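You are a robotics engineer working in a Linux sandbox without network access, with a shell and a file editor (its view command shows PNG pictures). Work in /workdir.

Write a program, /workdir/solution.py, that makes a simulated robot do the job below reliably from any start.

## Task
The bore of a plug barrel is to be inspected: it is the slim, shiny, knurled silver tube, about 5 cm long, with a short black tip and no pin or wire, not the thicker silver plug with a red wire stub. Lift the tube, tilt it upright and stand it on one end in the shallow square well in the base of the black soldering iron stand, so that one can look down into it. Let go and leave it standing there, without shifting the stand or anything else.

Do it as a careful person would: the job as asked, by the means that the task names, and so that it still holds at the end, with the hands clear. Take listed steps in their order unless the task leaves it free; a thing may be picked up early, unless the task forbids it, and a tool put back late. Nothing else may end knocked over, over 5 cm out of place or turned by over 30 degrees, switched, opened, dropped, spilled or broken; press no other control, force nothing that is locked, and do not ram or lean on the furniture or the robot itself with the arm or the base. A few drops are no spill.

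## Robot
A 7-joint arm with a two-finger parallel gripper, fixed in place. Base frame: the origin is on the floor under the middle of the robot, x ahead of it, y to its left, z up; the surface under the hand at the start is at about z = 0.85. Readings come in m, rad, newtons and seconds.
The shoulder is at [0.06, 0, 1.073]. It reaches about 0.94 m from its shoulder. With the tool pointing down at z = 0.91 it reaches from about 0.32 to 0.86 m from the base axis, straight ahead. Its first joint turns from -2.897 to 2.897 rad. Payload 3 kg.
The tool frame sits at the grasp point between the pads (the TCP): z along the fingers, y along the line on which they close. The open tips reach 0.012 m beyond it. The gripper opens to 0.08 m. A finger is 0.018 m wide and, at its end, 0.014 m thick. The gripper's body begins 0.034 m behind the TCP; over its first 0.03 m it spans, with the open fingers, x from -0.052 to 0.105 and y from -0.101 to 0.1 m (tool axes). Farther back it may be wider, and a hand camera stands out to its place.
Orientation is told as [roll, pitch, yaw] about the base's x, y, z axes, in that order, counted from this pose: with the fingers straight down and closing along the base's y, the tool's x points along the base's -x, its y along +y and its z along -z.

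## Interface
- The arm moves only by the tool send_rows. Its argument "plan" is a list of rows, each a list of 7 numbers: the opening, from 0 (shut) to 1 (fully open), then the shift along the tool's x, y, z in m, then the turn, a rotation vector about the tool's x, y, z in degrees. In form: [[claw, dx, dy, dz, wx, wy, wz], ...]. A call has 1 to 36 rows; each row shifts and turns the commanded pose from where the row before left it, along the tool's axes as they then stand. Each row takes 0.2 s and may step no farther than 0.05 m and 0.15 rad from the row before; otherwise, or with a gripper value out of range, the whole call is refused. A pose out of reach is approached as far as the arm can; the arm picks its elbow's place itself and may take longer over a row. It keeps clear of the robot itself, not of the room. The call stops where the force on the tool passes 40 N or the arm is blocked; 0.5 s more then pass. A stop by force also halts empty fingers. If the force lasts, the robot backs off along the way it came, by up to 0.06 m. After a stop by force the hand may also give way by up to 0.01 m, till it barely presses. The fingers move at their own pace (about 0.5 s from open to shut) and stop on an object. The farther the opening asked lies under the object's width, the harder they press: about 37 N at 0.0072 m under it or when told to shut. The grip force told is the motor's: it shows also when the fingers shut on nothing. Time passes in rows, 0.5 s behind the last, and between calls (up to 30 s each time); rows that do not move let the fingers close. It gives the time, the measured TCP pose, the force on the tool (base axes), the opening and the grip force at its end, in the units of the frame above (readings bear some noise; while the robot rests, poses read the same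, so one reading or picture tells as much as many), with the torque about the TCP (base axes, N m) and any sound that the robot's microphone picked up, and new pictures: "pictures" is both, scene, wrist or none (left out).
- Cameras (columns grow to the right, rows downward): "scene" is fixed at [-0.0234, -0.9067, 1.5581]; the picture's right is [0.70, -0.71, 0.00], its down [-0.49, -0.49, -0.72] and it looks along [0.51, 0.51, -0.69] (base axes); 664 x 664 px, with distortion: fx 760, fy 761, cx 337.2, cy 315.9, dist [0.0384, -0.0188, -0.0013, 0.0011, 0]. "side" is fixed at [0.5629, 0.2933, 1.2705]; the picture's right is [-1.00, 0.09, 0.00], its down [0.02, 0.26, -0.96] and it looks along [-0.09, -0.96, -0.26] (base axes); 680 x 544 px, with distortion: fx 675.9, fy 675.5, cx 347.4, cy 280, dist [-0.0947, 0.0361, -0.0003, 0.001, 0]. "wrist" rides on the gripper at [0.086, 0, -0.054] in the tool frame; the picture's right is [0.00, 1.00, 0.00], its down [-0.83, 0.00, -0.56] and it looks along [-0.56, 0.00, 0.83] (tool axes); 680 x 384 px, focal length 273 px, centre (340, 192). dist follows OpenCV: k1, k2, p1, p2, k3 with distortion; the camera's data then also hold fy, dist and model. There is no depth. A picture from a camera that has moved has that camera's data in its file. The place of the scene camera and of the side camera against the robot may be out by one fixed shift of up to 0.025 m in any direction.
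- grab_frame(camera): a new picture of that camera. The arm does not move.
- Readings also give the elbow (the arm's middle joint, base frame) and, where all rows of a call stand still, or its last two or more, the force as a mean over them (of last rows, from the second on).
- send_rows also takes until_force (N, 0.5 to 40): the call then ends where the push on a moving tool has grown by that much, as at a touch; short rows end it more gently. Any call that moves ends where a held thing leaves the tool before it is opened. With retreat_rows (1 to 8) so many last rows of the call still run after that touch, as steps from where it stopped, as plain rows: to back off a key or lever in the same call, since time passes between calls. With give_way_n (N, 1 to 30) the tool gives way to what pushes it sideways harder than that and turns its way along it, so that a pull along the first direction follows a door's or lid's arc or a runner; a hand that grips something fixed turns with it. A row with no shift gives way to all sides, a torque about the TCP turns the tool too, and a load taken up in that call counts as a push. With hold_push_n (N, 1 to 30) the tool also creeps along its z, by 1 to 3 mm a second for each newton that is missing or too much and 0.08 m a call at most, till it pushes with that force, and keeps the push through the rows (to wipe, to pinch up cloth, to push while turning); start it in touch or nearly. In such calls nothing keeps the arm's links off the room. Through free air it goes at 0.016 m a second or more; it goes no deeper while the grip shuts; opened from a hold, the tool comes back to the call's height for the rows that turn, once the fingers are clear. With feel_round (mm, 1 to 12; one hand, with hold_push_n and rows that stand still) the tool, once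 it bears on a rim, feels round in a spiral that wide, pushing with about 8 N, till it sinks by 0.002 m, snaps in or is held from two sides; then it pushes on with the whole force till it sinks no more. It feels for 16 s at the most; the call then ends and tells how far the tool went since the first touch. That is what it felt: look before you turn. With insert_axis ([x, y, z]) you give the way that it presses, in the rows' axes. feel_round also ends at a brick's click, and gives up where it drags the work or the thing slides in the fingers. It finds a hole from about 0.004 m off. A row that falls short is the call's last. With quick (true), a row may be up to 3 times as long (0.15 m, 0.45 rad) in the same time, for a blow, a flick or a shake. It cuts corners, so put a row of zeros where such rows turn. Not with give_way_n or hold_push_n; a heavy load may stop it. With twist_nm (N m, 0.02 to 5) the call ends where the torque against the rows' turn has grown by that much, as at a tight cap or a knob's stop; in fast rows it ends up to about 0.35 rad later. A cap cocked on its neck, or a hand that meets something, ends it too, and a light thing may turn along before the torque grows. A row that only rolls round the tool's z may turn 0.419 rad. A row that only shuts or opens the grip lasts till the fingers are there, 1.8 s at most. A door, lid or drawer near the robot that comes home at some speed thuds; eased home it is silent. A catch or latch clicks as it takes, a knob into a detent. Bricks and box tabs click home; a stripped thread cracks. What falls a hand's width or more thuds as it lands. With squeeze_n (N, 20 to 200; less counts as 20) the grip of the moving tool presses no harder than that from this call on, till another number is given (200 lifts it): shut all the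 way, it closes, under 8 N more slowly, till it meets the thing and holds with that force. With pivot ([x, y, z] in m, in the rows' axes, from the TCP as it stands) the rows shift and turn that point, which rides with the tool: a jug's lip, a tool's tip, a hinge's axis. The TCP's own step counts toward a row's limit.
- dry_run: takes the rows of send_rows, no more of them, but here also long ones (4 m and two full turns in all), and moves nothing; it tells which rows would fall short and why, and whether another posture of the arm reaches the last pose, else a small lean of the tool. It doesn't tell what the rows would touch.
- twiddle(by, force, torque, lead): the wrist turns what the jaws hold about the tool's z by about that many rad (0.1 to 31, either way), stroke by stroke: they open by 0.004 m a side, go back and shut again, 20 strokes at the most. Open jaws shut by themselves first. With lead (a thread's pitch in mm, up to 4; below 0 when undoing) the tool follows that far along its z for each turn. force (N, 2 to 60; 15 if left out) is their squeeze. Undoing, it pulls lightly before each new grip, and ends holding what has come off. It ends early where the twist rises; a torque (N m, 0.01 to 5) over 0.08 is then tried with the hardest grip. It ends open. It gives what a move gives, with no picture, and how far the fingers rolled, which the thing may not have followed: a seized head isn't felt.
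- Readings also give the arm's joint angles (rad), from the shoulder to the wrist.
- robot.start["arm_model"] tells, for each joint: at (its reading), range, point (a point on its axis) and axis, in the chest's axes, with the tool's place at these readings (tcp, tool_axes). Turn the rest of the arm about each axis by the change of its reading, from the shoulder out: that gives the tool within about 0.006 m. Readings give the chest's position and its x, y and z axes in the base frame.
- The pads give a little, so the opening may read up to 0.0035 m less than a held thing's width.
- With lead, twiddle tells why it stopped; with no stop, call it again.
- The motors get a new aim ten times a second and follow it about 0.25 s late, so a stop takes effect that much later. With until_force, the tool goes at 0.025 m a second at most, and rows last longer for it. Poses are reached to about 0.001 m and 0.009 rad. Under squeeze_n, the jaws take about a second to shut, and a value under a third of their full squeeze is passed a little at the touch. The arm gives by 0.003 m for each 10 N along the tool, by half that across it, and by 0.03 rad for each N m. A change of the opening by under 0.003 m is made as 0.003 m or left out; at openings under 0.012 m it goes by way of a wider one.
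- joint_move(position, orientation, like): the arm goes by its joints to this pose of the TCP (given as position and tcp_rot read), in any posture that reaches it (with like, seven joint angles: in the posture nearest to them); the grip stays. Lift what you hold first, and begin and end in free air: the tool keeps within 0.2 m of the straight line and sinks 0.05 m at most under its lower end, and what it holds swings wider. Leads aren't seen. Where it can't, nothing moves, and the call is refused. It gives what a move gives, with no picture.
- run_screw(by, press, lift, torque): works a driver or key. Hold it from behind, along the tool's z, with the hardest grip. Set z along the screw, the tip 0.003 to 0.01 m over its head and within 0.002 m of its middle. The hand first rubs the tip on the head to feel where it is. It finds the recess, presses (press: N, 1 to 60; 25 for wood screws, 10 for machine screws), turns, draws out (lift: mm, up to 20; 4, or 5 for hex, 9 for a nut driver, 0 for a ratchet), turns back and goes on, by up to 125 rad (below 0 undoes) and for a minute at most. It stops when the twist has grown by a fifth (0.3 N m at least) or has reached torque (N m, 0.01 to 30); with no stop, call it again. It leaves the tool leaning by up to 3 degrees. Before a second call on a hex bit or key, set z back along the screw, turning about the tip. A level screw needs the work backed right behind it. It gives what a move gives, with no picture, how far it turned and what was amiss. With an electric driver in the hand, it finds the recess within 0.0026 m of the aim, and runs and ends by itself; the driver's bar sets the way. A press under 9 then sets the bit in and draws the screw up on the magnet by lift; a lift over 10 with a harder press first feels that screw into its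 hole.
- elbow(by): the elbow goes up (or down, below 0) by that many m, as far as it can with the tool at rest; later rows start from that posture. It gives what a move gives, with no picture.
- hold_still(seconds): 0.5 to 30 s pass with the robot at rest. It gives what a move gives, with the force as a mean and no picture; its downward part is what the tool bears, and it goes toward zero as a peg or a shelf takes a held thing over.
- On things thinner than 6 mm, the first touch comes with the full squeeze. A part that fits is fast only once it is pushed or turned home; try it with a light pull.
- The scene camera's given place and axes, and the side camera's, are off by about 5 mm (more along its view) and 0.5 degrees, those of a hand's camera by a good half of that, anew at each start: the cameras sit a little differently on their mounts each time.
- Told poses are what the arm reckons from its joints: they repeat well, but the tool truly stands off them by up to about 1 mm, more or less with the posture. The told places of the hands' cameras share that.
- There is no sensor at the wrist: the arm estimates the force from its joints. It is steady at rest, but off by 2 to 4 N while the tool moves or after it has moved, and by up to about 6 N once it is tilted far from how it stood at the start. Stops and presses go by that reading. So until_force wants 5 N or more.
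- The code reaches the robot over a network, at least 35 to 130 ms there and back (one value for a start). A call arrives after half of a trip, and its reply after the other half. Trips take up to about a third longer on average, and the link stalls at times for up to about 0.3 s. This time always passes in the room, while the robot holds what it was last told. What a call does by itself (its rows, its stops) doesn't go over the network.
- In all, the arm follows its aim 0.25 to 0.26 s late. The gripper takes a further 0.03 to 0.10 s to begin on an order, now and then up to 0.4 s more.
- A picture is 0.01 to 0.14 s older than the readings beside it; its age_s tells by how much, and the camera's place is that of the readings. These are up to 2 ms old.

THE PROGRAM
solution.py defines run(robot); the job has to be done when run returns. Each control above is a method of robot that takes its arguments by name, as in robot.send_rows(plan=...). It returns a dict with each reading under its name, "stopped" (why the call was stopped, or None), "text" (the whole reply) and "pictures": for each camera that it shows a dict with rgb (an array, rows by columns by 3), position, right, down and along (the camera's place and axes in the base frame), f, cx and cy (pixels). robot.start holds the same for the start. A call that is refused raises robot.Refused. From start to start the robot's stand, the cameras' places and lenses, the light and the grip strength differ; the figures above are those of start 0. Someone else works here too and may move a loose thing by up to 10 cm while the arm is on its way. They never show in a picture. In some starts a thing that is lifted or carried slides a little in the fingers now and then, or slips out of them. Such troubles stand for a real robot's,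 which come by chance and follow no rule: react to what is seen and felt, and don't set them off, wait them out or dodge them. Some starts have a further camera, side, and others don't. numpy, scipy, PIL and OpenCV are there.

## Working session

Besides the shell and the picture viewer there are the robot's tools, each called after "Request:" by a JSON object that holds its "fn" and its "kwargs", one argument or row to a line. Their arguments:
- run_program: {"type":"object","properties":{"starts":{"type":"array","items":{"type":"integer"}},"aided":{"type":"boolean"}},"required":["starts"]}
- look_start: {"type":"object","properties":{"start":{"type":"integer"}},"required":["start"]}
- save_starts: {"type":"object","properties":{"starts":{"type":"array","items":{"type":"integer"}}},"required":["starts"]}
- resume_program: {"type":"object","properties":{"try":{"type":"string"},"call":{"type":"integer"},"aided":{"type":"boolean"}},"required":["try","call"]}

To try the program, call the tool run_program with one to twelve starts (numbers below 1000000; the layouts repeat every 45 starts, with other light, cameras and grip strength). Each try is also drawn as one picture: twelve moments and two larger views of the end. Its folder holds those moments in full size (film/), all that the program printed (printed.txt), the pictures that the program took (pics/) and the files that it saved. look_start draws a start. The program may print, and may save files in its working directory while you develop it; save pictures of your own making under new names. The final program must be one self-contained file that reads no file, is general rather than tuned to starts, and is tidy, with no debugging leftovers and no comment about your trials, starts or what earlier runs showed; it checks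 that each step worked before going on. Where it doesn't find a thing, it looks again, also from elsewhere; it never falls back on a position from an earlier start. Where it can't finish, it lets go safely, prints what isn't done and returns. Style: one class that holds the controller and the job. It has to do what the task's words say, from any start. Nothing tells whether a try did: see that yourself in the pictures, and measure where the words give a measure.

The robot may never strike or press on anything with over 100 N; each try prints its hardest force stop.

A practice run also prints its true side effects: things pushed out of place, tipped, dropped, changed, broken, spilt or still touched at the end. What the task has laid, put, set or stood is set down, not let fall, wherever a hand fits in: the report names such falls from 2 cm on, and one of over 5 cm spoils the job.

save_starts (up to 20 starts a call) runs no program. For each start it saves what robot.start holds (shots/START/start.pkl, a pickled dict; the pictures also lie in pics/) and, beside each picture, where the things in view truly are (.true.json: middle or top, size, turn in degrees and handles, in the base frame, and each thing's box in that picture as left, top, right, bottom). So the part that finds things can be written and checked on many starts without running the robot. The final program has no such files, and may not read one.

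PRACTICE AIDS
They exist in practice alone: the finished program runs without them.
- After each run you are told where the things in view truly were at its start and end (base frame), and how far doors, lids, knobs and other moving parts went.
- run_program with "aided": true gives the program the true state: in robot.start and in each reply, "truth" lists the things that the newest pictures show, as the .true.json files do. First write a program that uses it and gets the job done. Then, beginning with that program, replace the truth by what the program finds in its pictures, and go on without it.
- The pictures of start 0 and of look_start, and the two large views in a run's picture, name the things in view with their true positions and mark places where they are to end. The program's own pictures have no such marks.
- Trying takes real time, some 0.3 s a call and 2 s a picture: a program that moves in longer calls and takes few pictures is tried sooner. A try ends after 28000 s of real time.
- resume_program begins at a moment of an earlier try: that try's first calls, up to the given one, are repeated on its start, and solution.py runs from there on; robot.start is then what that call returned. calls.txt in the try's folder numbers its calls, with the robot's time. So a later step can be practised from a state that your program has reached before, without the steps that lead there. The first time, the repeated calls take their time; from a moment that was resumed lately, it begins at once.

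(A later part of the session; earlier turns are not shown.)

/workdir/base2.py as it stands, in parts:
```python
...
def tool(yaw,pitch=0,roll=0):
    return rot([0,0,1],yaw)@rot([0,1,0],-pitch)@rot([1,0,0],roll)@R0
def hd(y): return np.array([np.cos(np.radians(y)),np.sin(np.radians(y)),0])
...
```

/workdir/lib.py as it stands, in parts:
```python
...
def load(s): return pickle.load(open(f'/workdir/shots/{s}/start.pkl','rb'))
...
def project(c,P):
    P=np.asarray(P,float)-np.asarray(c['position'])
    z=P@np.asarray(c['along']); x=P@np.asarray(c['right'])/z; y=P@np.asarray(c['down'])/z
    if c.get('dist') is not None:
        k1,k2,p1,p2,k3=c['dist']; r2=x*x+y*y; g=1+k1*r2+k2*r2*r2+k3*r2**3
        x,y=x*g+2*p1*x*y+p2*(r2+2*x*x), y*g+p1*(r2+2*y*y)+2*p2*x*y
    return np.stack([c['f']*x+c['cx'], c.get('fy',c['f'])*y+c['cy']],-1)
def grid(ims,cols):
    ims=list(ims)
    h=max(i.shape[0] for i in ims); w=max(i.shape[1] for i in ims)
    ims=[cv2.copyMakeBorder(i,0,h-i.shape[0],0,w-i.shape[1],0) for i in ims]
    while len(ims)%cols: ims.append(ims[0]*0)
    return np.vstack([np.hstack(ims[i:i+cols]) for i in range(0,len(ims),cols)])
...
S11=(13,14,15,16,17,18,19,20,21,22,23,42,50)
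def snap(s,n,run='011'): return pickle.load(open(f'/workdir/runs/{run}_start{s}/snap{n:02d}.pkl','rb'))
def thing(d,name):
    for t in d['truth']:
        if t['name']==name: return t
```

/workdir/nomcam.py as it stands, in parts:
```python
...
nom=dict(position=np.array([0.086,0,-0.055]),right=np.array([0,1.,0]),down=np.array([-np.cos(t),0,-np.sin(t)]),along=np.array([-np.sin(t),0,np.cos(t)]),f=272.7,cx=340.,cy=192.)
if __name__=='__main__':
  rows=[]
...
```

View /workdir/v/a.png

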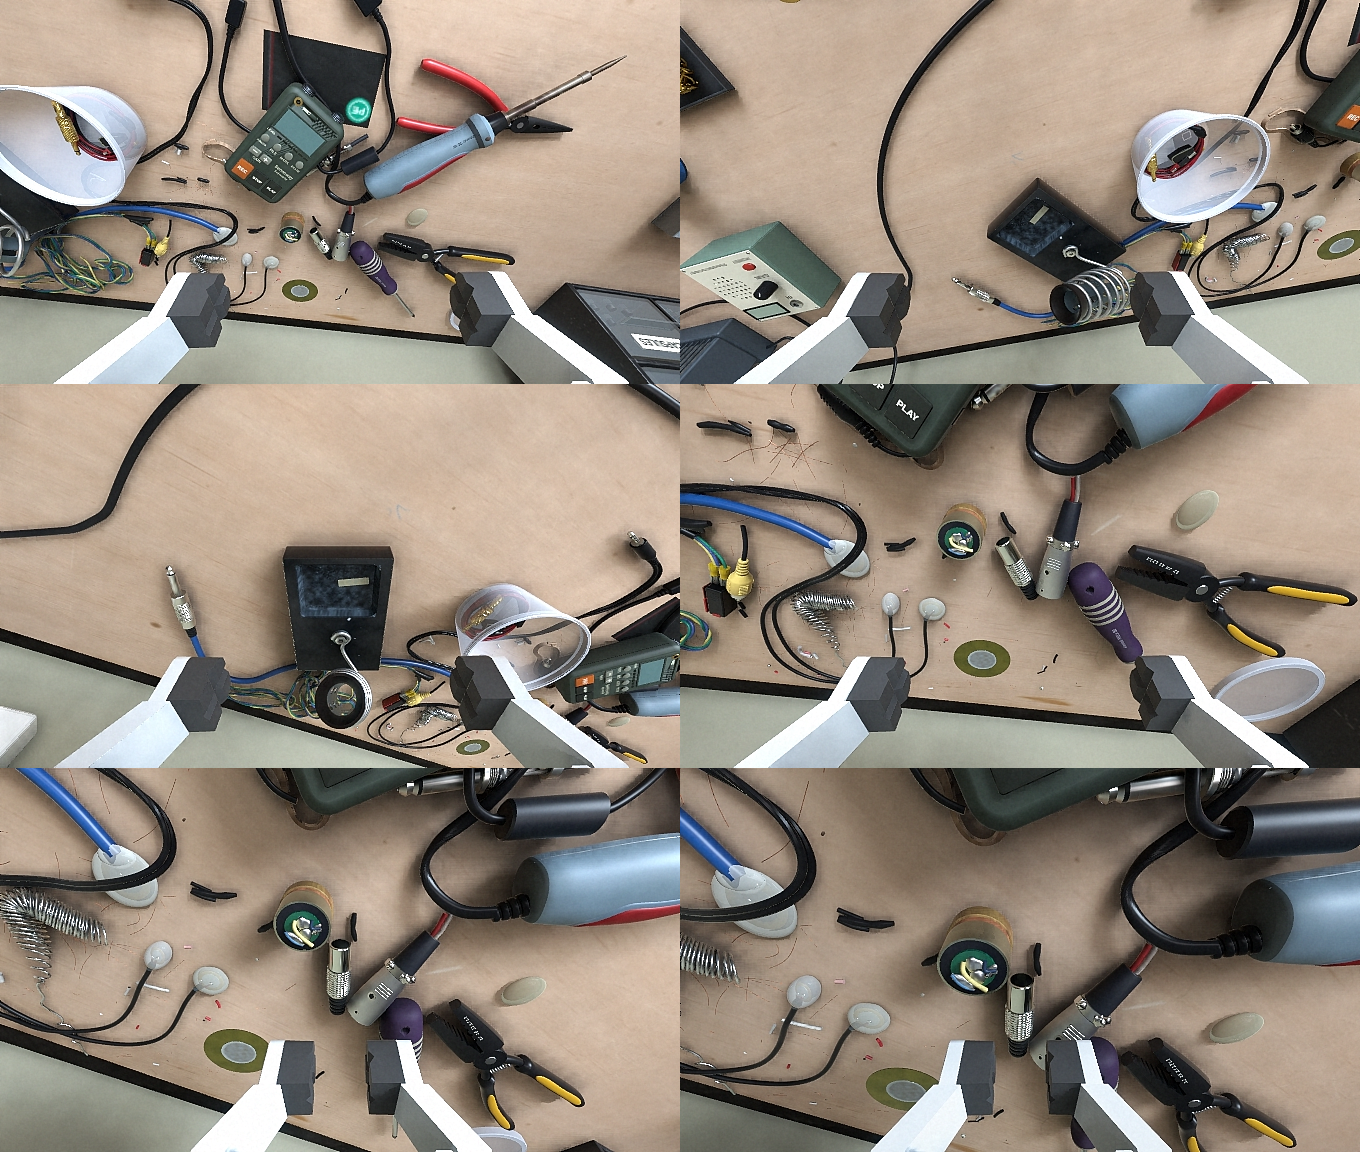

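View /workdir/v/b.png

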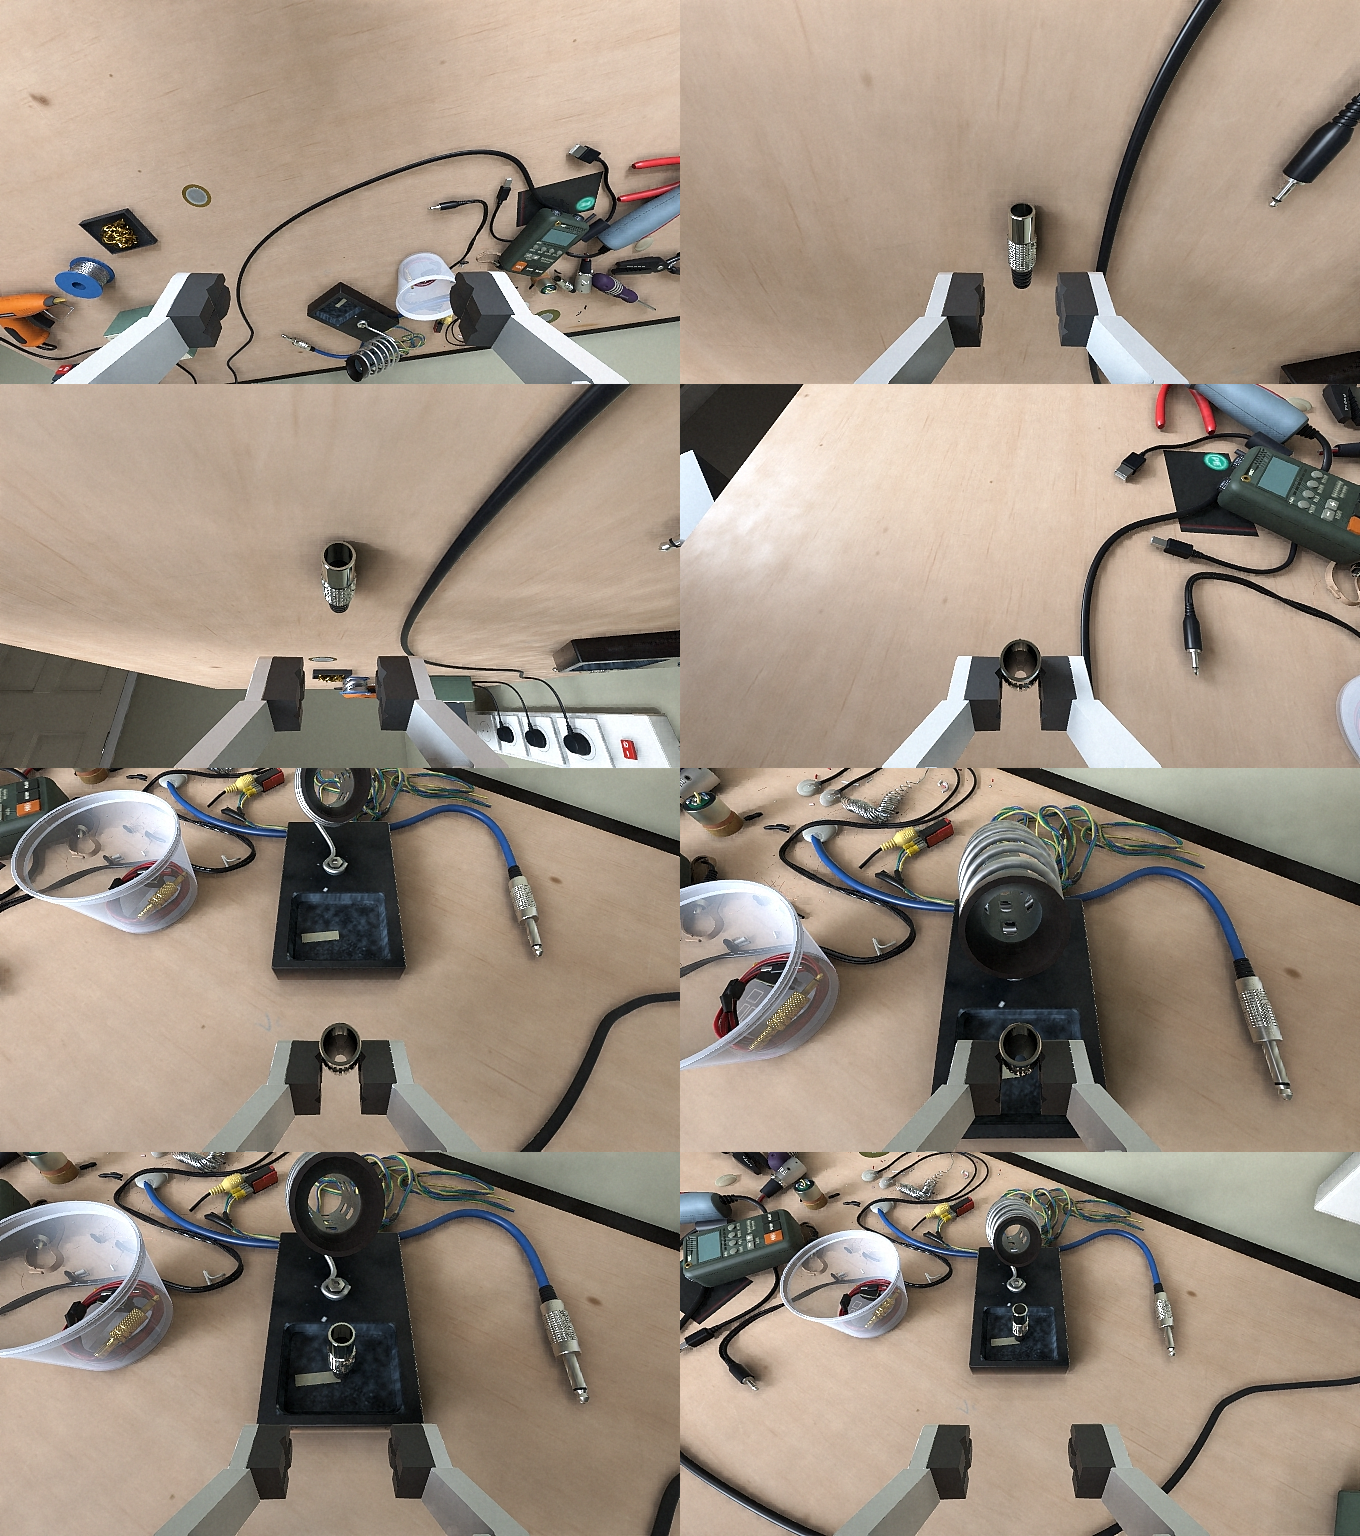

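```bash
cd /workdir && cat > t.py <<'E'
from lib import *
ims=[]
for s in (13,14,19):
    a=np.stack([snap(s,n)['pic']['rgb'][:,:,::-1] for n in (0,1,2,4)]); m=a.max(0)
    for x in (130,420):
        ims.append(cv2.resize(m[245:384,x:x+130],None,fx=4,fy=4,interpolation=cv2.INTER_CUBIC))
cv2.imwrite('v/a.png',grid(ims,2))
E
python3 t.py
```

```text
(no output)
```

View /workdir/v/a.png

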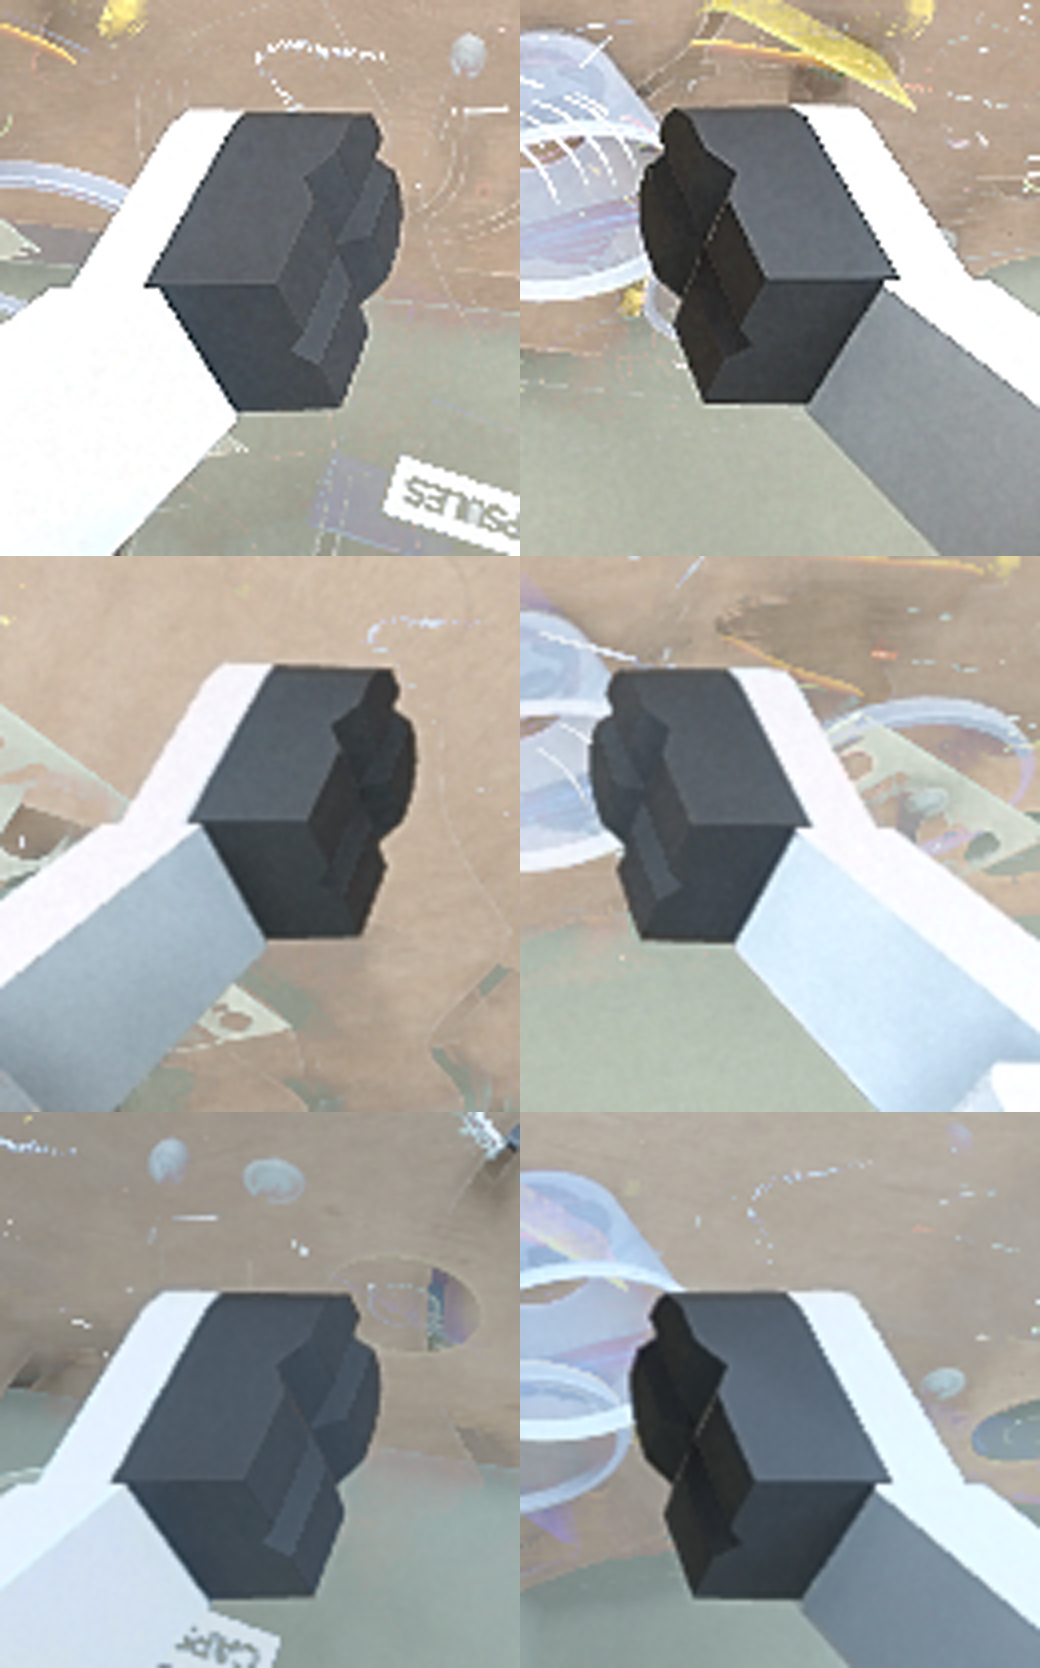

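```bash
cd /workdir && cat > cal.py <<'E'
from lib import *
from scipy.spatial.transform import Rotation as Rot
from scipy.ndimage import map_coordinates
from scipy.optimize import least_squares
R0=np.diag([-1.,1,-1])
def pose(l): return np.array(l['position']),Rot.from_euler('xyz',l['tcp_rot']).as_matrix()@R0
t=np.radians(34.23)
C0=np.array([0.086,0,-0.055]); A0=np.array([[0,1.,0],[-np.cos(t),0,-np.sin(t)],[-np.sin(t),0,np.cos(t)]]).T
def edges(g,w=0.08):
    xw,zb,yo,yo2,zt=g; h=w/2*1000
    E=[[(xw,h+yo,zb+1),(xw,h+yo,zb+14)],[(-xw+1,h+yo2,zb),(xw-2,h+yo2,zb)],[(-xw,h+1,zb),(-xw,h+7.5,zb)],[(-xw,h,zb+5),(-xw,h,zb+0.5)],[(xw-2,h+7.5,zt),(xw-2,h+1.5,zt)]]
    E=np.array(E,float)/1000; E[0]=E[0][::-1]; E[1]=E[1][::-1]; E[2]=E[2][::-1];E[3]=E[3][::-1];E[4]=E[4][::-1]
    return np.concatenate([E,E[:,::-1]*[1,-1,1]])
def proj(P,x):
    x=np.atleast_2d(x); R=Rot.from_rotvec(x[:,3:6]).as_matrix() if x.shape[1]>3 else np.eye(3)[None]
    Q=((P.reshape(1,-1,3)-C0)@A0-x[:,None,:3])@R
    return (272.7*Q[...,:2]/Q[...,2:]+[340,192]).reshape(len(x),*P.shape[:-1],2)
def samples(E,x,k=8):
    uv=proj(E,x); a,b=uv[:,:,0],uv[:,:,1]; d=b-a; n=np.stack([d[...,1],-d[...,0]],-1)/np.linalg.norm(d,axis=-1,keepdims=True)
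    t=np.linspace(0,1,k)[:,None]
    return a[:,:,None]+t*d[:,:,None],np.broadcast_to(n[:,:,None],(*n.shape[:2],k,2))
def at(im,uv): return map_coordinates(im,[uv[...,1],uv[...,0]],order=1,mode='nearest')
def score(im,E,x,off):
    p,n=samples(E,x); return np.tanh((at(im,p+off*n)-at(im,p-off*n))/1.0).mean((1,2))
def image(s,run='011',ns=(0,1,2,4)):
    a=np.stack([snap(s,n,run)['pic']['rgb'] for n in ns]).max(0).mean(-1).astype(np.float32)
    return np.log(a+40)
G0=[9,-9,9,8.5,11]
if __name__=='__main__':
    ims=[];X={}
    for s in S11:
        im=image(s); E=edges(G0)
        g=np.stack(np.meshgrid(*[np.arange(-k,k+.1,1)/1000 for k in (9,10,16)]),-1).reshape(-1,3)
        sc=score(im,E,g,3); x=g[sc.argmax()]; X[s]=x; print(s,x*1000,sc.max())
        v=cv2.resize(np.uint8(np.exp(im)-40),None,fx=2,fy=2); v=cv2.cvtColor(v,cv2.COLOR_GRAY2BGR)
        p,n=samples(E,x)
        for q,m in zip(p.reshape(-1,2),n.reshape(-1,2)): cv2.line(v,tuple(np.int32(q*2+.5)),tuple(np.int32(q*2+.5+4*m)),(0,0,255))
        ims.append(v[480:,260:1100])
    cv2.imwrite('v/a.png',grid(ims[:8],2)); pickle.dump(X,open('cal0.pkl','wb'))
E
time python3 cal.py
```

```text
13 [0. 4. 5.] 0.48969126
14 [ 2.  1. -3.] 0.50731885
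15 [ 1.  1. -4.] 0.50254655
16 [ 0.  2. -4.] 0.46437463
17 [ 0.  1. -2.] 0.46352258
18 [-1.  2. -6.] 0.4901546
19 [ 1. -2.  6.] 0.47587615
20 [ 0.  4. -4.] 0.49983987
21 [-3.  5. -6.] 0.4863719
22 [ 1.  0. -2.] 0.49493217
23 [ 1.  4. -3.] 0.50671214
42 [-1.  2.  4.] 0.4922444
50 [ 2.  4. -1.] 0.497152
real	0m2.223s
user	0m2.169s
sys	0m0.225s
```

View /workdir/v/a.png

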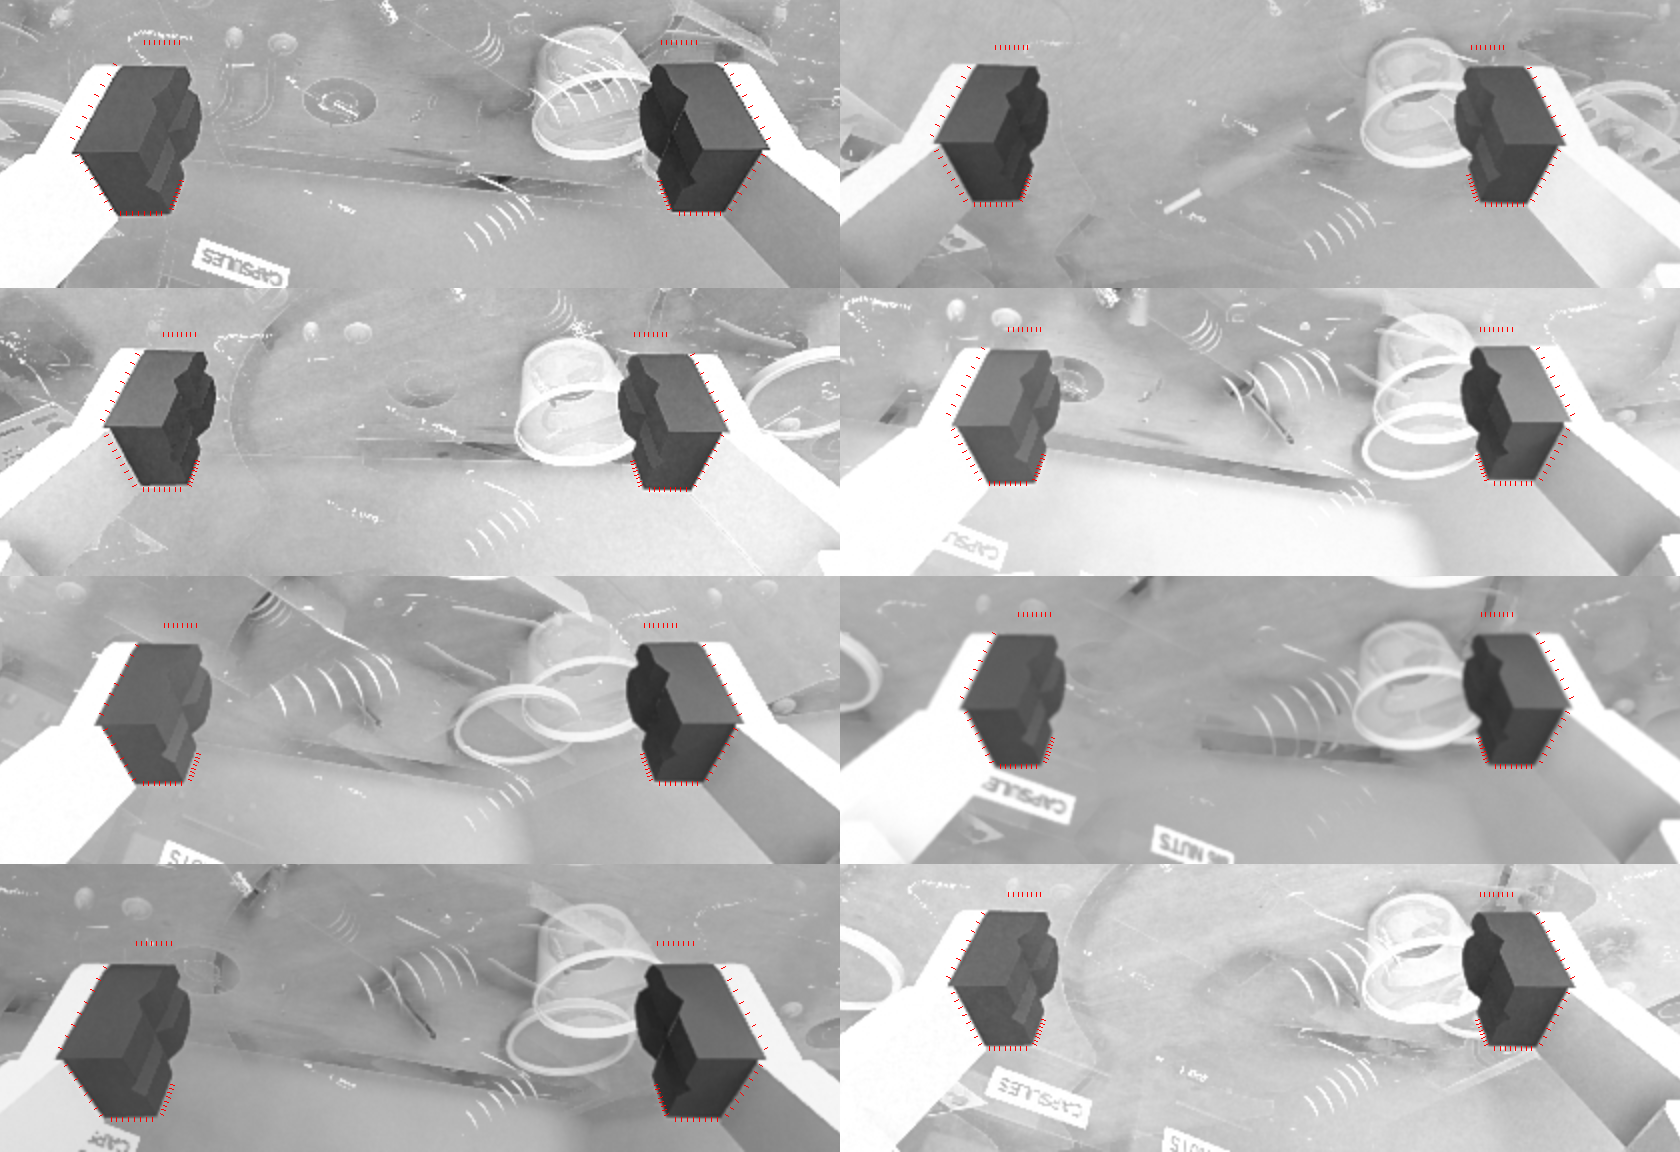

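```bash
cd /workdir && cat > cal2.py <<'E'
from cal import *
import glob
def edges2(g,w=0.08):
    xw,zb,yo,yo2,zt,yi=g; h=w/2*1000
    E=[[(xw,h+yo,zb+11),(xw,h+yo,zb+1)],[(xw-2,h+yo2,zb),(-xw+1,h+yo2,zb)],[(-xw,h+7.5,zb),(-xw,h+1,zb)],[(-xw,h+yi,zb+.5),(-xw,h+yi,zb+4.5)],[(xw-1,h+1.5,zt),(xw-1,h+7.5,zt)]]
    E=np.array(E,float)/1000
    return np.concatenate([E,E[:,::-1]*[1,-1,1]])
def snapto(im,E,x,r=3):
    p,n=samples(E,x); p=p[0];n=n[0]; o=np.arange(-r,r+.01,0.1)
    q=p[:,:,None]+o[:,None]*n[:,:,None]
    I=np.exp(im)
    c=at(I,q+0.8*n[:,:,None])-at(I,q-0.8*n[:,:,None])
    return p+o[c.argmax(-1)][...,None]*n
def resid(E,x,pts):
    p,n=samples(E,x); return ((pts-p[0])*n[0]).sum(-1).ravel()
if __name__=='__main__':
    IM={s:image(s) for s in S11}
    G=np.array([9,-8,9,8.5,7,0.]); X={}
    g=np.stack(np.meshgrid(*[np.arange(-k,k+.1,1)/1000 for k in (9,10,16)]),-1).reshape(-1,3)
    for s in IM: X[s]=np.r_[g[score(IM[s],edges2(G),g,3).argmax()],0,0,0]
    for it,r in enumerate((5,3,2,2)):
        pts={s:snapto(IM[s],edges2(G),X[s],r) for s in IM}
        def f(v):
            G=np.r_[9,v[:5]]; x=v[5:].reshape(-1,6)/1000
            return np.concatenate([resid(edges2(G),x[i],pts[s]) for i,s in enumerate(IM)]+[(x/[.003,.003,.006,.005,.005,.005]).ravel()*0.5])
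        r=least_squares(f,np.r_[G[1:],np.concatenate([X[s]*1000 for s in IM])],loss='soft_l1',f_scale=0.4)
        G=np.r_[9,r.x[:5]]
        for i,s in enumerate(IM): X[s]=r.x[5:].reshape(-1,6)[i]/1000
        print(np.round(G,2),np.median(np.abs(r.fun)))
    B=pickle.load(open('ba.pkl','rb'))
    for s in IM: print(s,np.round(X[s][:3]*1000,1),np.round(np.degrees(X[s][3:]),2),'| BA',np.round(B[s][:3]*1000,1),np.round(np.degrees(B[s][3:6]),2),np.round(resid(edges2(G),X[s],pts[s]).reshape(10,-1).mean(1),1))
    pickle.dump((G,X),open('cal1.pkl','wb'))
E
time python3 cal2.py
python3 - <<'E'
from lib import *
from cal import pose
for s in S11:
    d=snap(s,7);c=d['pic'];p,R=pose(d['last'])
    print(s,np.round(1000*R.T@(np.array(c['position'])-p),1),np.round(R.T@c['along'],4),np.round(R.T@c['right'],4),c['f'],c['cx'],c['cy'],c.get('dist'))
E
```

```text
[ 9.   -5.77 10.02  9.18 10.22  0.69] 0.1255160680350485
[ 9.   -5.86 10.19  9.34 10.16  0.8 ] 0.12576401498220907
[ 9.   -5.87 10.22  9.37 10.16  0.82] 0.11841280851201255
[ 9.   -5.88 10.21  9.37 10.15  0.81] 0.11243770555788374
13 [-0.1  0.6  5.5] [-0.13  0.16  0.28] | BA [-0.3  2.3  5. ] [-0.04  0.26 -0.02] [-0.   0.2 -0.1  0.2  0.1 -0.   0.   0.   0.1  0.1]
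14 [ 1.9 -1.6 -2.9] [ 0.14 -0.08 -0.14] | BA [ 0.8  0.3 -9.1] [ 0.22  0.15 -0.56] [ 0.  -0.1  0.1 -0.   0.   0.1 -0.1 -0.  -0.  -0.2]
15 [ 0.9 -1.8 -3.6] [ 0.01 -0.17 -0.4 ] | BA [ 0.9 -1.4  0.1] [-0.1  -0.26 -0.47] [ 0.2 -0.   0.   0.2 -0.   0.1 -0.1 -0.  -0.  -0.1]
16 [ 0.  -1.3 -4.3] [-0.06  0.08  0.35] | BA [ 0.1  0.2 -3.7] [-0.12  0.14  0.3 ] [-0.1  0.1 -0.1 -0.   0.  -0.2  0.  -0.1 -0.4 -0.2]
17 [ 0.3 -1.5 -0.5] [-0.05  0.08  0.13] | BA [-0.1 -0.4  1.5] [-0.17  0.17 -0.17] [-0.1  0.2 -0.1  0.1  0.1 -0.1  0.  -0.  -0.1 -0. ]
18 [-0.9 -1.2 -5.5] [-0.04  0.11  0.07] | BA [-0.8 -1.1 -3.7] [-0.26  0.24  0.02] [-0.  -0.  -0.1 -0.2 -0.2 -0.1 -0.1 -0.1 -0.4 -0.2]
19 [ 1.6 -4.9  6.9] [-0.04 -0.09  0.02] | BA [ 1.9 -4.4  9.6] [ 0.05 -0.1   0.04] [-0.1  0.2 -0.   0.2  0.3 -0.1  0.1  0.   0.   0.1]
20 [ 0.1  0.9 -3.3] [-0.24 -0.06 -0.09] | BA [ 0.5  2.6 -4.3] [-0.26 -0.13 -0.01] [-0.   0.1 -0.2 -0.  -0.1 -0.  -0.  -0.  -0.1 -0.1]
21 [-3.2  2.1 -5.6] [ 0.09 -0.21 -0.16] | BA [-2.4  4.6 -5.1] [ 0.13 -0.3  -0.26] [ 0.1 -0.   0.1  0.   0.   0.  -0.1 -0.  -0.1 -0.2]
22 [ 0.9 -3.5 -2.4] [ 0.02 -0.12 -0.24] | BA [ 0.6 -1.7 -0.2] [ 0.15  0.   -0.33] [ 0.2 -0.   0.1  0.2  0.2 -0.  -0.   0.1  0.   0. ]
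23 [ 1.   1.2 -3.2] [ 0.08 -0.06  0.03] | BA [ 0.3  2.9 -2.7] [ 0.26  0.13 -0.21] [ 0.1 -0.1  0.1 -0.  -0.   0.  -0.1 -0.1 -0.2 -0.2]
42 [-0.8  0.1  4.6] [ 0.14 -0.02  0.07] | BA [-0.3  0.6  8.5] [0.17 0.03 0.1 ] [ 0.1 -0.   0.1  0.1  0.1  0.  -0.   0.   0.   0. ]
50 [ 2.1  1.3 -1. ] [-0.03 -0.03  0.09] | BA [ 3.1  2.1 -3.7] [-0.21 -0.29 -0.13] [ 0.2 -0.1  0.1  0.2  0.1  0.   0.  -0.1  0.1 -0.1]
13 [ 86.5  -0.8 -54.8] [-0.5639 -0.0012  0.8259] [1.0e-04 1.0e+00 1.4e-03] 272.7 340.0 192.0 None
14 [ 86.3   0.3 -54.6] [-0.5636 -0.0014  0.8262] [-1.e-03  1.e+00  9.e-04] 272.7 340.0 192.0 None
15 [ 86.6  -0.6 -55.2] [-0.563   0.0011  0.8265] [-1.0e-04  1.0e+00 -1.4e-03] 272.7 340.0 192.0 None
16 [ 85.8  -0.2 -54.7] [-0.561  -0.0012  0.8279] [-1.3e-03  1.0e+00  4.0e-04] 272.7 340.0 192.0 None
17 [ 85.6  -0.5 -54.3] [-5.613e-01 -1.000e-04  8.276e-01] [-1.1e-03  1.0e+00 -6.0e-04] 272.7 340.0 192.0 None
18 [ 86.2   0.3 -54.8] [-0.5632  0.0016  0.8262] [ 1.400e-03  9.999e-01 -9.000e-04] 272.7 340.0 192.0 None
19 [ 86.5   0.1 -54.5] [-0.5637  0.0018  0.826 ] [ 0.0012  0.9999 -0.0014] 272.7 340.0 192.0 None
20 [ 86.7   0.3 -54.4] [-5.628e-01 -4.000e-04  8.266e-01] [2.e-04 1.e+00 6.e-04] 272.7 340.0 192.0 None
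21 [ 85.9   0.  -54.4] [-0.5616  0.0016  0.8274] [ 5.0e-04  1.0e+00 -1.5e-03] 272.7 340.0 192.0 None
22 [ 86.1  -0.4 -54.3] [-5.603e-01 -1.000e-04  8.283e-01] [-1.500e-03  9.999e-01 -9.000e-04] 272.7 340.0 192.0 None
23 [ 86.3   0.5 -54.7] [-5.608e-01 -1.000e-04  8.279e-01] [-3.e-04  1.e+00 -2.e-04] 272.7 340.0 192.0 None
42 [ 86.   -0.5 -55. ] [-5.615e-01  4.000e-04  8.275e-01] [1.1e-03 1.0e+00 1.0e-04] 272.7 340.0 192.0 None
50 [ 87.    0.4 -54.7] [-5.615e-01 -3.000e-04  8.274e-01] [-1.1e-03  1.0e+00 -5.0e-04] 272.7 340.0 192.0 None
real	0m4.093s
user	0m5.797s
sys	0m0.191s
```

```bash
cd /workdir && python3 - <<'E'
from lib import *
from cal import pose
np.set_printoptions(suppress=True,linewidth=200)
L=[]
for s in range(60):
    d=load(s);c=d['pictures']['wrist'];p,R=pose(d)
    L.append(np.r_[1000*R.T@(np.array(c['position'])-p),1000*R.T@c['along'],1000*R.T@c['right']])
L=np.array(L);print('start',L.mean(0).round(2),L.std(0).round(2))
for n in range(23):
    L=[]
    for s in S11:
        d=snap(s,n);c=d['pic'];p,R=pose(d['last'])
        L.append(np.r_[1000*R.T@(np.array(c['position'])-p),1000*R.T@c['along'],1000*R.T@c['right']])
    L=np.array(L);print(n,L.mean(0).round(1),L.std(0).round(2))
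for s in (13,14):
  for n in range(5,12):
        d=snap(s,n);c=d['pic'];p,R=pose(d['last'])
        print(s,n,np.r_[1000*R.T@(np.array(c['position'])-p),1000*R.T@c['along'],1000*R.T@c['right']].round(1), c['position'],d['last']['position'])
print(snap(13,7)['last']['text'])
E
head -30 runs/011_start13/calls.txt
```

```text
start [  86.1    -0.02  -54.99 -562.43   -0.12  826.86   -0.27 1000.     -0.03] [0.45 0.5  0.19 0.87 1.06 0.59 0.86 0.   0.98]
0 [  86.4   -0.1  -54.7 -562.3    0.3  826.9    0.2 1000.    -0.3] [0.48 0.6  0.26 0.87 1.38 0.61 1.23 0.04 1.07]
1 [  86.3   -0.2  -54.9 -562.6   -0.9  826.7   -0.5 1000.     0.8] [0.46 0.6  0.24 1.14 1.26 0.78 1.08 0.05 1.27]
2 [  86.2   -0.1  -54.9 -562.4   -0.9  826.8   -0.2 1000.     1. ] [0.4  0.45 0.25 0.96 1.46 0.65 1.   0.04 1.37]
3 [  86.1    0.1  -54.9 -562.4    0.1  826.9    0.  1000.    -0.1] [0.57 0.39 0.27 1.11 1.72 0.74 1.82 0.04 1.08]
4 [  86.2   -0.1  -55.1 -561.3    0.2  827.6    0.1 1000.    -0.1] [0.44 0.52 0.25 0.9  1.13 0.63 1.53 0.04 1.2 ]
5 [  86.1    0.2  -54.5 -562.3    0.5  826.9    0.1 1000.    -0.5] [0.58 0.41 0.78 1.04 1.44 0.69 1.19 0.06 1.31]
6 [  86.3   -0.   -54.8 -562.2   -0.6  827.    -1.2 1000.    -0.1] [0.48 0.51 0.27 0.92 1.26 0.62 1.52 0.03 0.84]
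7 [  86.3   -0.1  -54.7 -562.2    0.1  827.    -0.2 1000.    -0.3] [0.39 0.41 0.25 1.18 1.06 0.79 0.96 0.04 0.9 ]
8 [  86.2    0.   -55.  -561.9    0.1  827.2    0.  1000.    -0.1] [0.43 0.53 0.25 0.94 0.79 0.64 1.02 0.03 0.78]
9 [  86.2   -0.   -54.8 -562.3    0.1  827.     0.1 1000.    -0.1] [0.45 0.51 0.29 1.05 1.04 0.7  0.9  0.05 1.07]
10 [  86.3   -0.   -54.9 -562.6   -0.3  826.7    0.3 1000.     0.6] [0.55 0.49 0.21 0.9  1.46 0.62 1.18 0.05 1.52]
11 [  86.1    0.   -54.9 -562.3   -0.4  826.9   -0.1 1000.     0.4] [0.4  0.48 0.19 0.89 1.23 0.61 1.08 0.03 1.1 ]
12 [  86.1    0.   -55.  -562.4    0.1  826.9    0.  1000.    -0.1] [0.43 0.52 0.14 0.8  1.15 0.54 1.06 0.04 0.97]
13 [  85.8    0.1  -54.9 -562.1   -0.4  827.1    0.2 1000.     0.6] [0.45 0.6  0.24 0.69 1.02 0.47 1.   0.05 0.97]
14 [  85.8    0.   -54.8 -562.4    0.1  826.9    0.2 1000.     0. ] [0.39 0.5  0.2  0.85 0.79 0.56 1.03 0.03 0.77]
15 [  85.9   -0.   -54.7 -562.8    0.3  826.6    0.4 1000.    -0.2] [0.41 0.49 0.3  0.91 0.84 0.62 0.87 0.05 0.91]
16 [  86.7    0.1  -54.6 -562.2   -0.5  827.    -0.2 1000.     0.4] [0.26 0.54 0.4  1.59 1.2  1.08 1.22 0.04 1.29]
17 [  86.9   -0.   -54.4 -562.7    0.2  826.7   -0.3 1000.    -0.4] [0.28 0.43 0.53 1.05 0.87 0.72 1.06 0.04 1.21]
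18 [  87.    -0.3  -54.4 -562.    -0.6  827.1    0.  1000.     0.7] [0.24 0.49 0.45 1.1  0.82 0.75 0.6  0.05 1.03]
19 [  86.9    0.   -54.5 -562.6    0.2  826.8   -0.1 1000.    -0.3] [0.29 0.46 0.41 0.98 0.94 0.66 0.63 0.05 1.24]
20 [  87.    -0.   -54.5 -562.6    0.2  826.7   -0.  1000.    -0.3] [0.29 0.42 0.44 0.95 0.98 0.64 0.63 0.04 1.16]
21 [  86.8    0.   -54.6 -562.4   -0.2  826.8   -0.2 1000.     0.1] [0.37 0.44 0.32 1.04 1.17 0.71 0.85 0.04 1.61]
22 [  86.8    0.3  -54.8 -562.2    0.   827.     0.2 1000.     0.1] [0.34 0.59 0.41 0.99 0.9  0.68 0.8  0.03 1.01]
13 5 [  86.3   -0.5  -55.3 -563.2   -0.7  826.4   -0.4 1000.1    0.6] [ 0.6277 -0.3923  1.0154] [0.6991, -0.4409, 0.9603]
13 6 [  86.4   -0.4  -54.8 -563.4   -2.   826.2   -2.1 1000.     1. ] [ 0.6121 -0.4377  0.9854] [0.6978, -0.4489, 0.9306]
13 7 [  86.5   -0.8  -54.8 -563.9   -1.2  825.9    0.1 1000.     1.4] [ 0.6118 -0.438   0.9555] [0.6976, -0.4493, 0.9007]
13 8 [  86.4   -0.7  -55.1 -563.1   -0.7  826.4   -0.1 1000.     0.7] [ 0.6126 -0.4379  0.9207] [0.6984, -0.4493, 0.8658]
13 9 [  86.6   -0.6  -54.9 -563.5   -0.9  826.1    0.3 1000.     1.2] [ 0.6116 -0.4378  0.9998] [0.6974, -0.4492, 0.9449]
13 10 [  85.9    0.3  -55.  -563.6    1.2  826.1   -0.6 1000.    -1.7] [ 0.3866 -0.3043  0.9997] [0.3329, -0.3712, 0.9445]
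13 11 [  85.6    0.3  -54.9 -562.     0.9  827.1   -1.1  999.9   -1.9] [ 0.3871 -0.3038  0.9215] [0.3336, -0.3706, 0.8666]
14 5 [  85.9    0.6  -55.2 -563.4   -0.4  826.2   -1.  1000.1   -0.2] [ 0.5959 -0.4209  1.0166] [0.6629, -0.4743, 0.961]
14 6 [  86.3    0.7  -54.6 -561.9   -1.8  827.2   -2.  1000.     0.7] [ 0.5749 -0.4722  0.9852] [0.6603, -0.4847, 0.9306]
14 7 [  86.3    0.3  -54.6 -563.6   -1.4  826.2   -1.  1000.     0.9] [ 0.5756 -0.4721  0.9548] [0.6609, -0.4845, 0.9]
14 8 [  86.5    0.8  -54.9 -561.9   -1.   827.1   -1.  1000.     0.4] [ 0.5753 -0.4717  0.9207] [0.6608, -0.4847, 0.8658]
14 9 [  86.5    0.3  -54.4 -563.    -0.7  826.6   -0.7 1000.1    0.4] [ 0.575  -0.4716  0.9994] [0.6605, -0.4841, 0.9448]
14 10 [  86.3   -0.4  -55.  -562.1   -0.   827.    -1.5 1000.    -1. ] [ 0.3659 -0.3231  1.    ] [0.3084, -0.3876, 0.9452]
14 11 [  86.3   -0.3  -55.  -562.3   -0.1  826.9   -1.2  999.9   -0.6] [ 0.3662 -0.323   0.9205] [0.3087, -0.3875, 0.8657]
time_s: 23.3
position: [0.6976, -0.4493, 0.9007]
tcp_rot: [-0.003, 0.0, -0.138]
contact_force: [-0.6, -1.8, -0.7]
moment: [0.34, 0.03, 0.01]
gripper_width: 0.0179
grasp_force: 0.2
joint angles: [-0.812, 0.995, 0.353, 1.011, -0.321, 1.182, -0.351]
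elbow: [0.292, -0.203, 1.1799]
joints allow a turn about the tool's z of: [2.618, -3.491]
chest position: [-0.0, -0.0, 1.0731]
chest axes: [[1.0, 0.0, 0.0], [0.0, 1.0, 0.0], [0.0, 0.0, 1.0]]
1 4.2 s send_rows
2 4.3 s grab_frame
3 6.7 s send_rows
4 6.8 s grab_frame
5 10.0 s send_rows
6 10.1 s grab_frame
7 12.4 s send_rows
8 12.6 s grab_frame
9 14.9 s send_rows
10 15.0 s grab_frame
11 18.8 s send_rows
12 18.9 s grab_frame
13 20.9 s send_rows
14 22.3 s send_rows
15 22.4 s grab_frame
16 23.3 s send_rows
17 23.4 s grab_frame
18 25.8 s send_rows
19 26.8 s send_rows
20 26.9 s grab_frame
21 28.7 s send_rows
22 28.8 s grab_frame
23 33.0 s send_rows
24 33.1 s grab_frame
25 34.1 s send_rows
26 36.3 s send_rows
27 36.4 s grab_frame
28 37.4 s send_rows
29 38.2 s send_rows
30 38.3 s grab_frame
```

```bash
cd /workdir && python3 - <<'E'
from lib import *
from cal import *
from base2 import hd,tool
np.set_printoptions(suppress=True,linewidth=220,sign=' ')
for s in S11:
    b=thing(snap(s,1),'knurled plug barrel') or thing(snap(s,5),'knurled plug barrel'); by=b['yaw']-94
    G=np.array(b['centre'])*[1,1,0]-0.0187*hd(by); o=''
    for n,z in ((6,.93),(7,.9),(8,.865),(9,.945)):
        d=snap(s,n);p,R=pose(d['last']); Rt=tool(by); c=d['pic']
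        Rc=np.array([c['right'],c['down'],c['along']]).T@A0.T; pc=c['position']-Rc@C0
        o+=' |%5.1f%5.1f%5.1f'%tuple(1000*Rt.T@(p-G-[0,0,z]))+' c%5.1f%5.1f%5.1f'%tuple(1000*Rt.T@(pc-G-[0,0,z]))
    print(s,o,np.degrees(Rot.from_matrix(Rt.T@R).as_rotvec()).round(2))
print(b)
E
```

```text
13  | -1.2  0.7 -0.6 c -0.9  0.0 -0.5 | -1.1  0.3 -0.7 c -0.6 -0.6 -0.6 | -1.9  0.4 -0.8 c -1.5 -0.4 -0.9 | -0.9  0.3  0.1 c -0.4 -0.3  0.1 [ 0.11 -0.   -0.09]
14  |  0.1 -0.3 -0.6 c  0.5  0.2 -0.1 | -0.4 -0.0  0.0 c -0.2  0.1  0.3 | -0.4 -0.3 -0.8 c  0.2  0.5 -0.6 |  0.0  0.3  0.2 c  0.5  0.6  0.7 [ 0.11  0.11  0.02]
15  | -0.4 -0.4  0.3 c  0.1 -0.9  0.1 |  0.2 -0.2  0.3 c  0.7 -0.8  0.1 |  0.1  0.2 -0.3 c  0.4 -0.6 -0.6 |  0.2  0.2  0.5 c  0.7 -0.5  0.5 [ 0.11  0.    0.02]
16  | -0.5  0.3 -0.8 c -1.0 -0.1 -0.7 | -0.8  0.3 -1.2 c -0.9  0.0 -0.8 | -0.5  0.4 -0.8 c -0.9  0.3 -0.8 | -0.6  0.7 -0.2 c -0.9  0.3 -0.2 [-0.    0.11  0.02]
17  |  0.4 -0.2 -0.2 c  0.2 -0.6  0.1 |  0.4 -0.5  0.1 c  0.1 -1.0  0.9 |  0.3 -0.5  0.4 c  0.1 -0.6  1.1 |  0.2 -0.1  0.7 c -0.1 -0.5  0.7 [-0.11  0.23 -0.09]
18  |  0.2  0.5 -0.1 c  0.1  0.8  0.4 |  0.4  0.6  0.3 c  0.5  1.0  0.4 | -0.2  0.3 -1.0 c -0.1  0.6 -0.7 |  0.2 -0.1  0.4 c  0.0  0.1  0.5 [-0.11  0.   -0.09]
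19  | -0.9  0.7 -0.7 c -0.0  0.7 -0.0 |  0.1 -0.4  0.1 c  0.6 -0.2  0.4 | -0.3 -0.4 -1.8 c  0.4 -0.1 -1.8 |  0.0 -0.3  0.1 c  0.7 -0.3  0.2 [-0.11  0.11 -0.09]
20  | -0.9 -0.6 -0.1 c -0.4  0.2 -0.0 | -0.4 -0.5 -0.4 c  0.3 -0.2  0.2 | -0.8 -1.2 -0.9 c -0.2 -0.3 -0.9 | -0.3 -1.1  0.9 c  0.1 -0.4  1.0 [-0.11  0.   -0.09]
21  |  0.2  1.0  0.3 c  0.0  0.8  0.6 |  0.2  0.5 -0.3 c  0.1  0.7  0.4 |  0.6  0.3  0.8 c  0.4  0.2  0.9 |  0.0  1.0  0.9 c -0.3  0.7  1.2 [ 0.11  0.17 -0.21]
22  | -0.2  1.0  1.7 c -0.1  0.3  1.8 | -0.1  0.4  0.7 c  0.2 -0.0  1.6 |  0.4  0.9 -0.7 c  0.7  0.3 -0.3 |  0.7 -0.9  0.0 c  0.9 -1.2  0.5 [-0.17 -0.    0.25]
23  | -0.8  0.4  0.1 c  0.1  1.1  0.4 | -0.5  0.5 -0.2 c -0.1  1.0  0.3 | -0.3  0.2 -1.1 c -0.1  1.0 -1.1 | -0.5 -0.3 -0.2 c  0.4  0.4  0.4 [ 0.    0.11 -0.09]
42  |  0.4  1.1 -0.5 c  0.5  0.2 -0.1 |  0.3  0.7 -0.5 c  0.4  0.3 -0.4 |  0.0  0.6 -0.7 c -0.0  0.5 -0.8 |  1.2  0.7  0.3 c  0.9  0.3  0.0 [ 0.11 -0.   -0.13]
50  |  0.5 -0.3  0.7 c  1.7 -0.3  0.5 |  0.2 -0.0  0.3 c  1.3  0.3  0.7 |  0.5  0.1 -0.7 c  1.5  0.6 -1.1 |  0.5 -0.7 -0.5 c  1.4  0.2  0.3 [-0.   -0.23 -0.3 ]
{'name': 'knurled plug barrel', 'centre': [0.825, 0.136, 0.857], 'size': [0.014, 0.014, 0.048], 'yaw': 131.0, 'tilt': 90, 'foot_top_z': [0.85, 0.864]}
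```

```bash
cd /workdir && cat > t.py <<'E'
from lib import *
ims=[]
for s in S11[:12]:
    d=snap(s,7); c=d['pic']; b=thing(d,'knurled plug barrel'); u,v=np.int32(project(c,b['centre']))
    im=c['rgb'][v-60:v+60,u-50:u+50,::-1]
    ims.append(cv2.resize(im,None,fx=4,fy=4,interpolation=cv2.INTER_CUBIC))
cv2.imwrite('v/a.png',grid(ims,4))
E
python3 t.py
```

```text
(no output)
```

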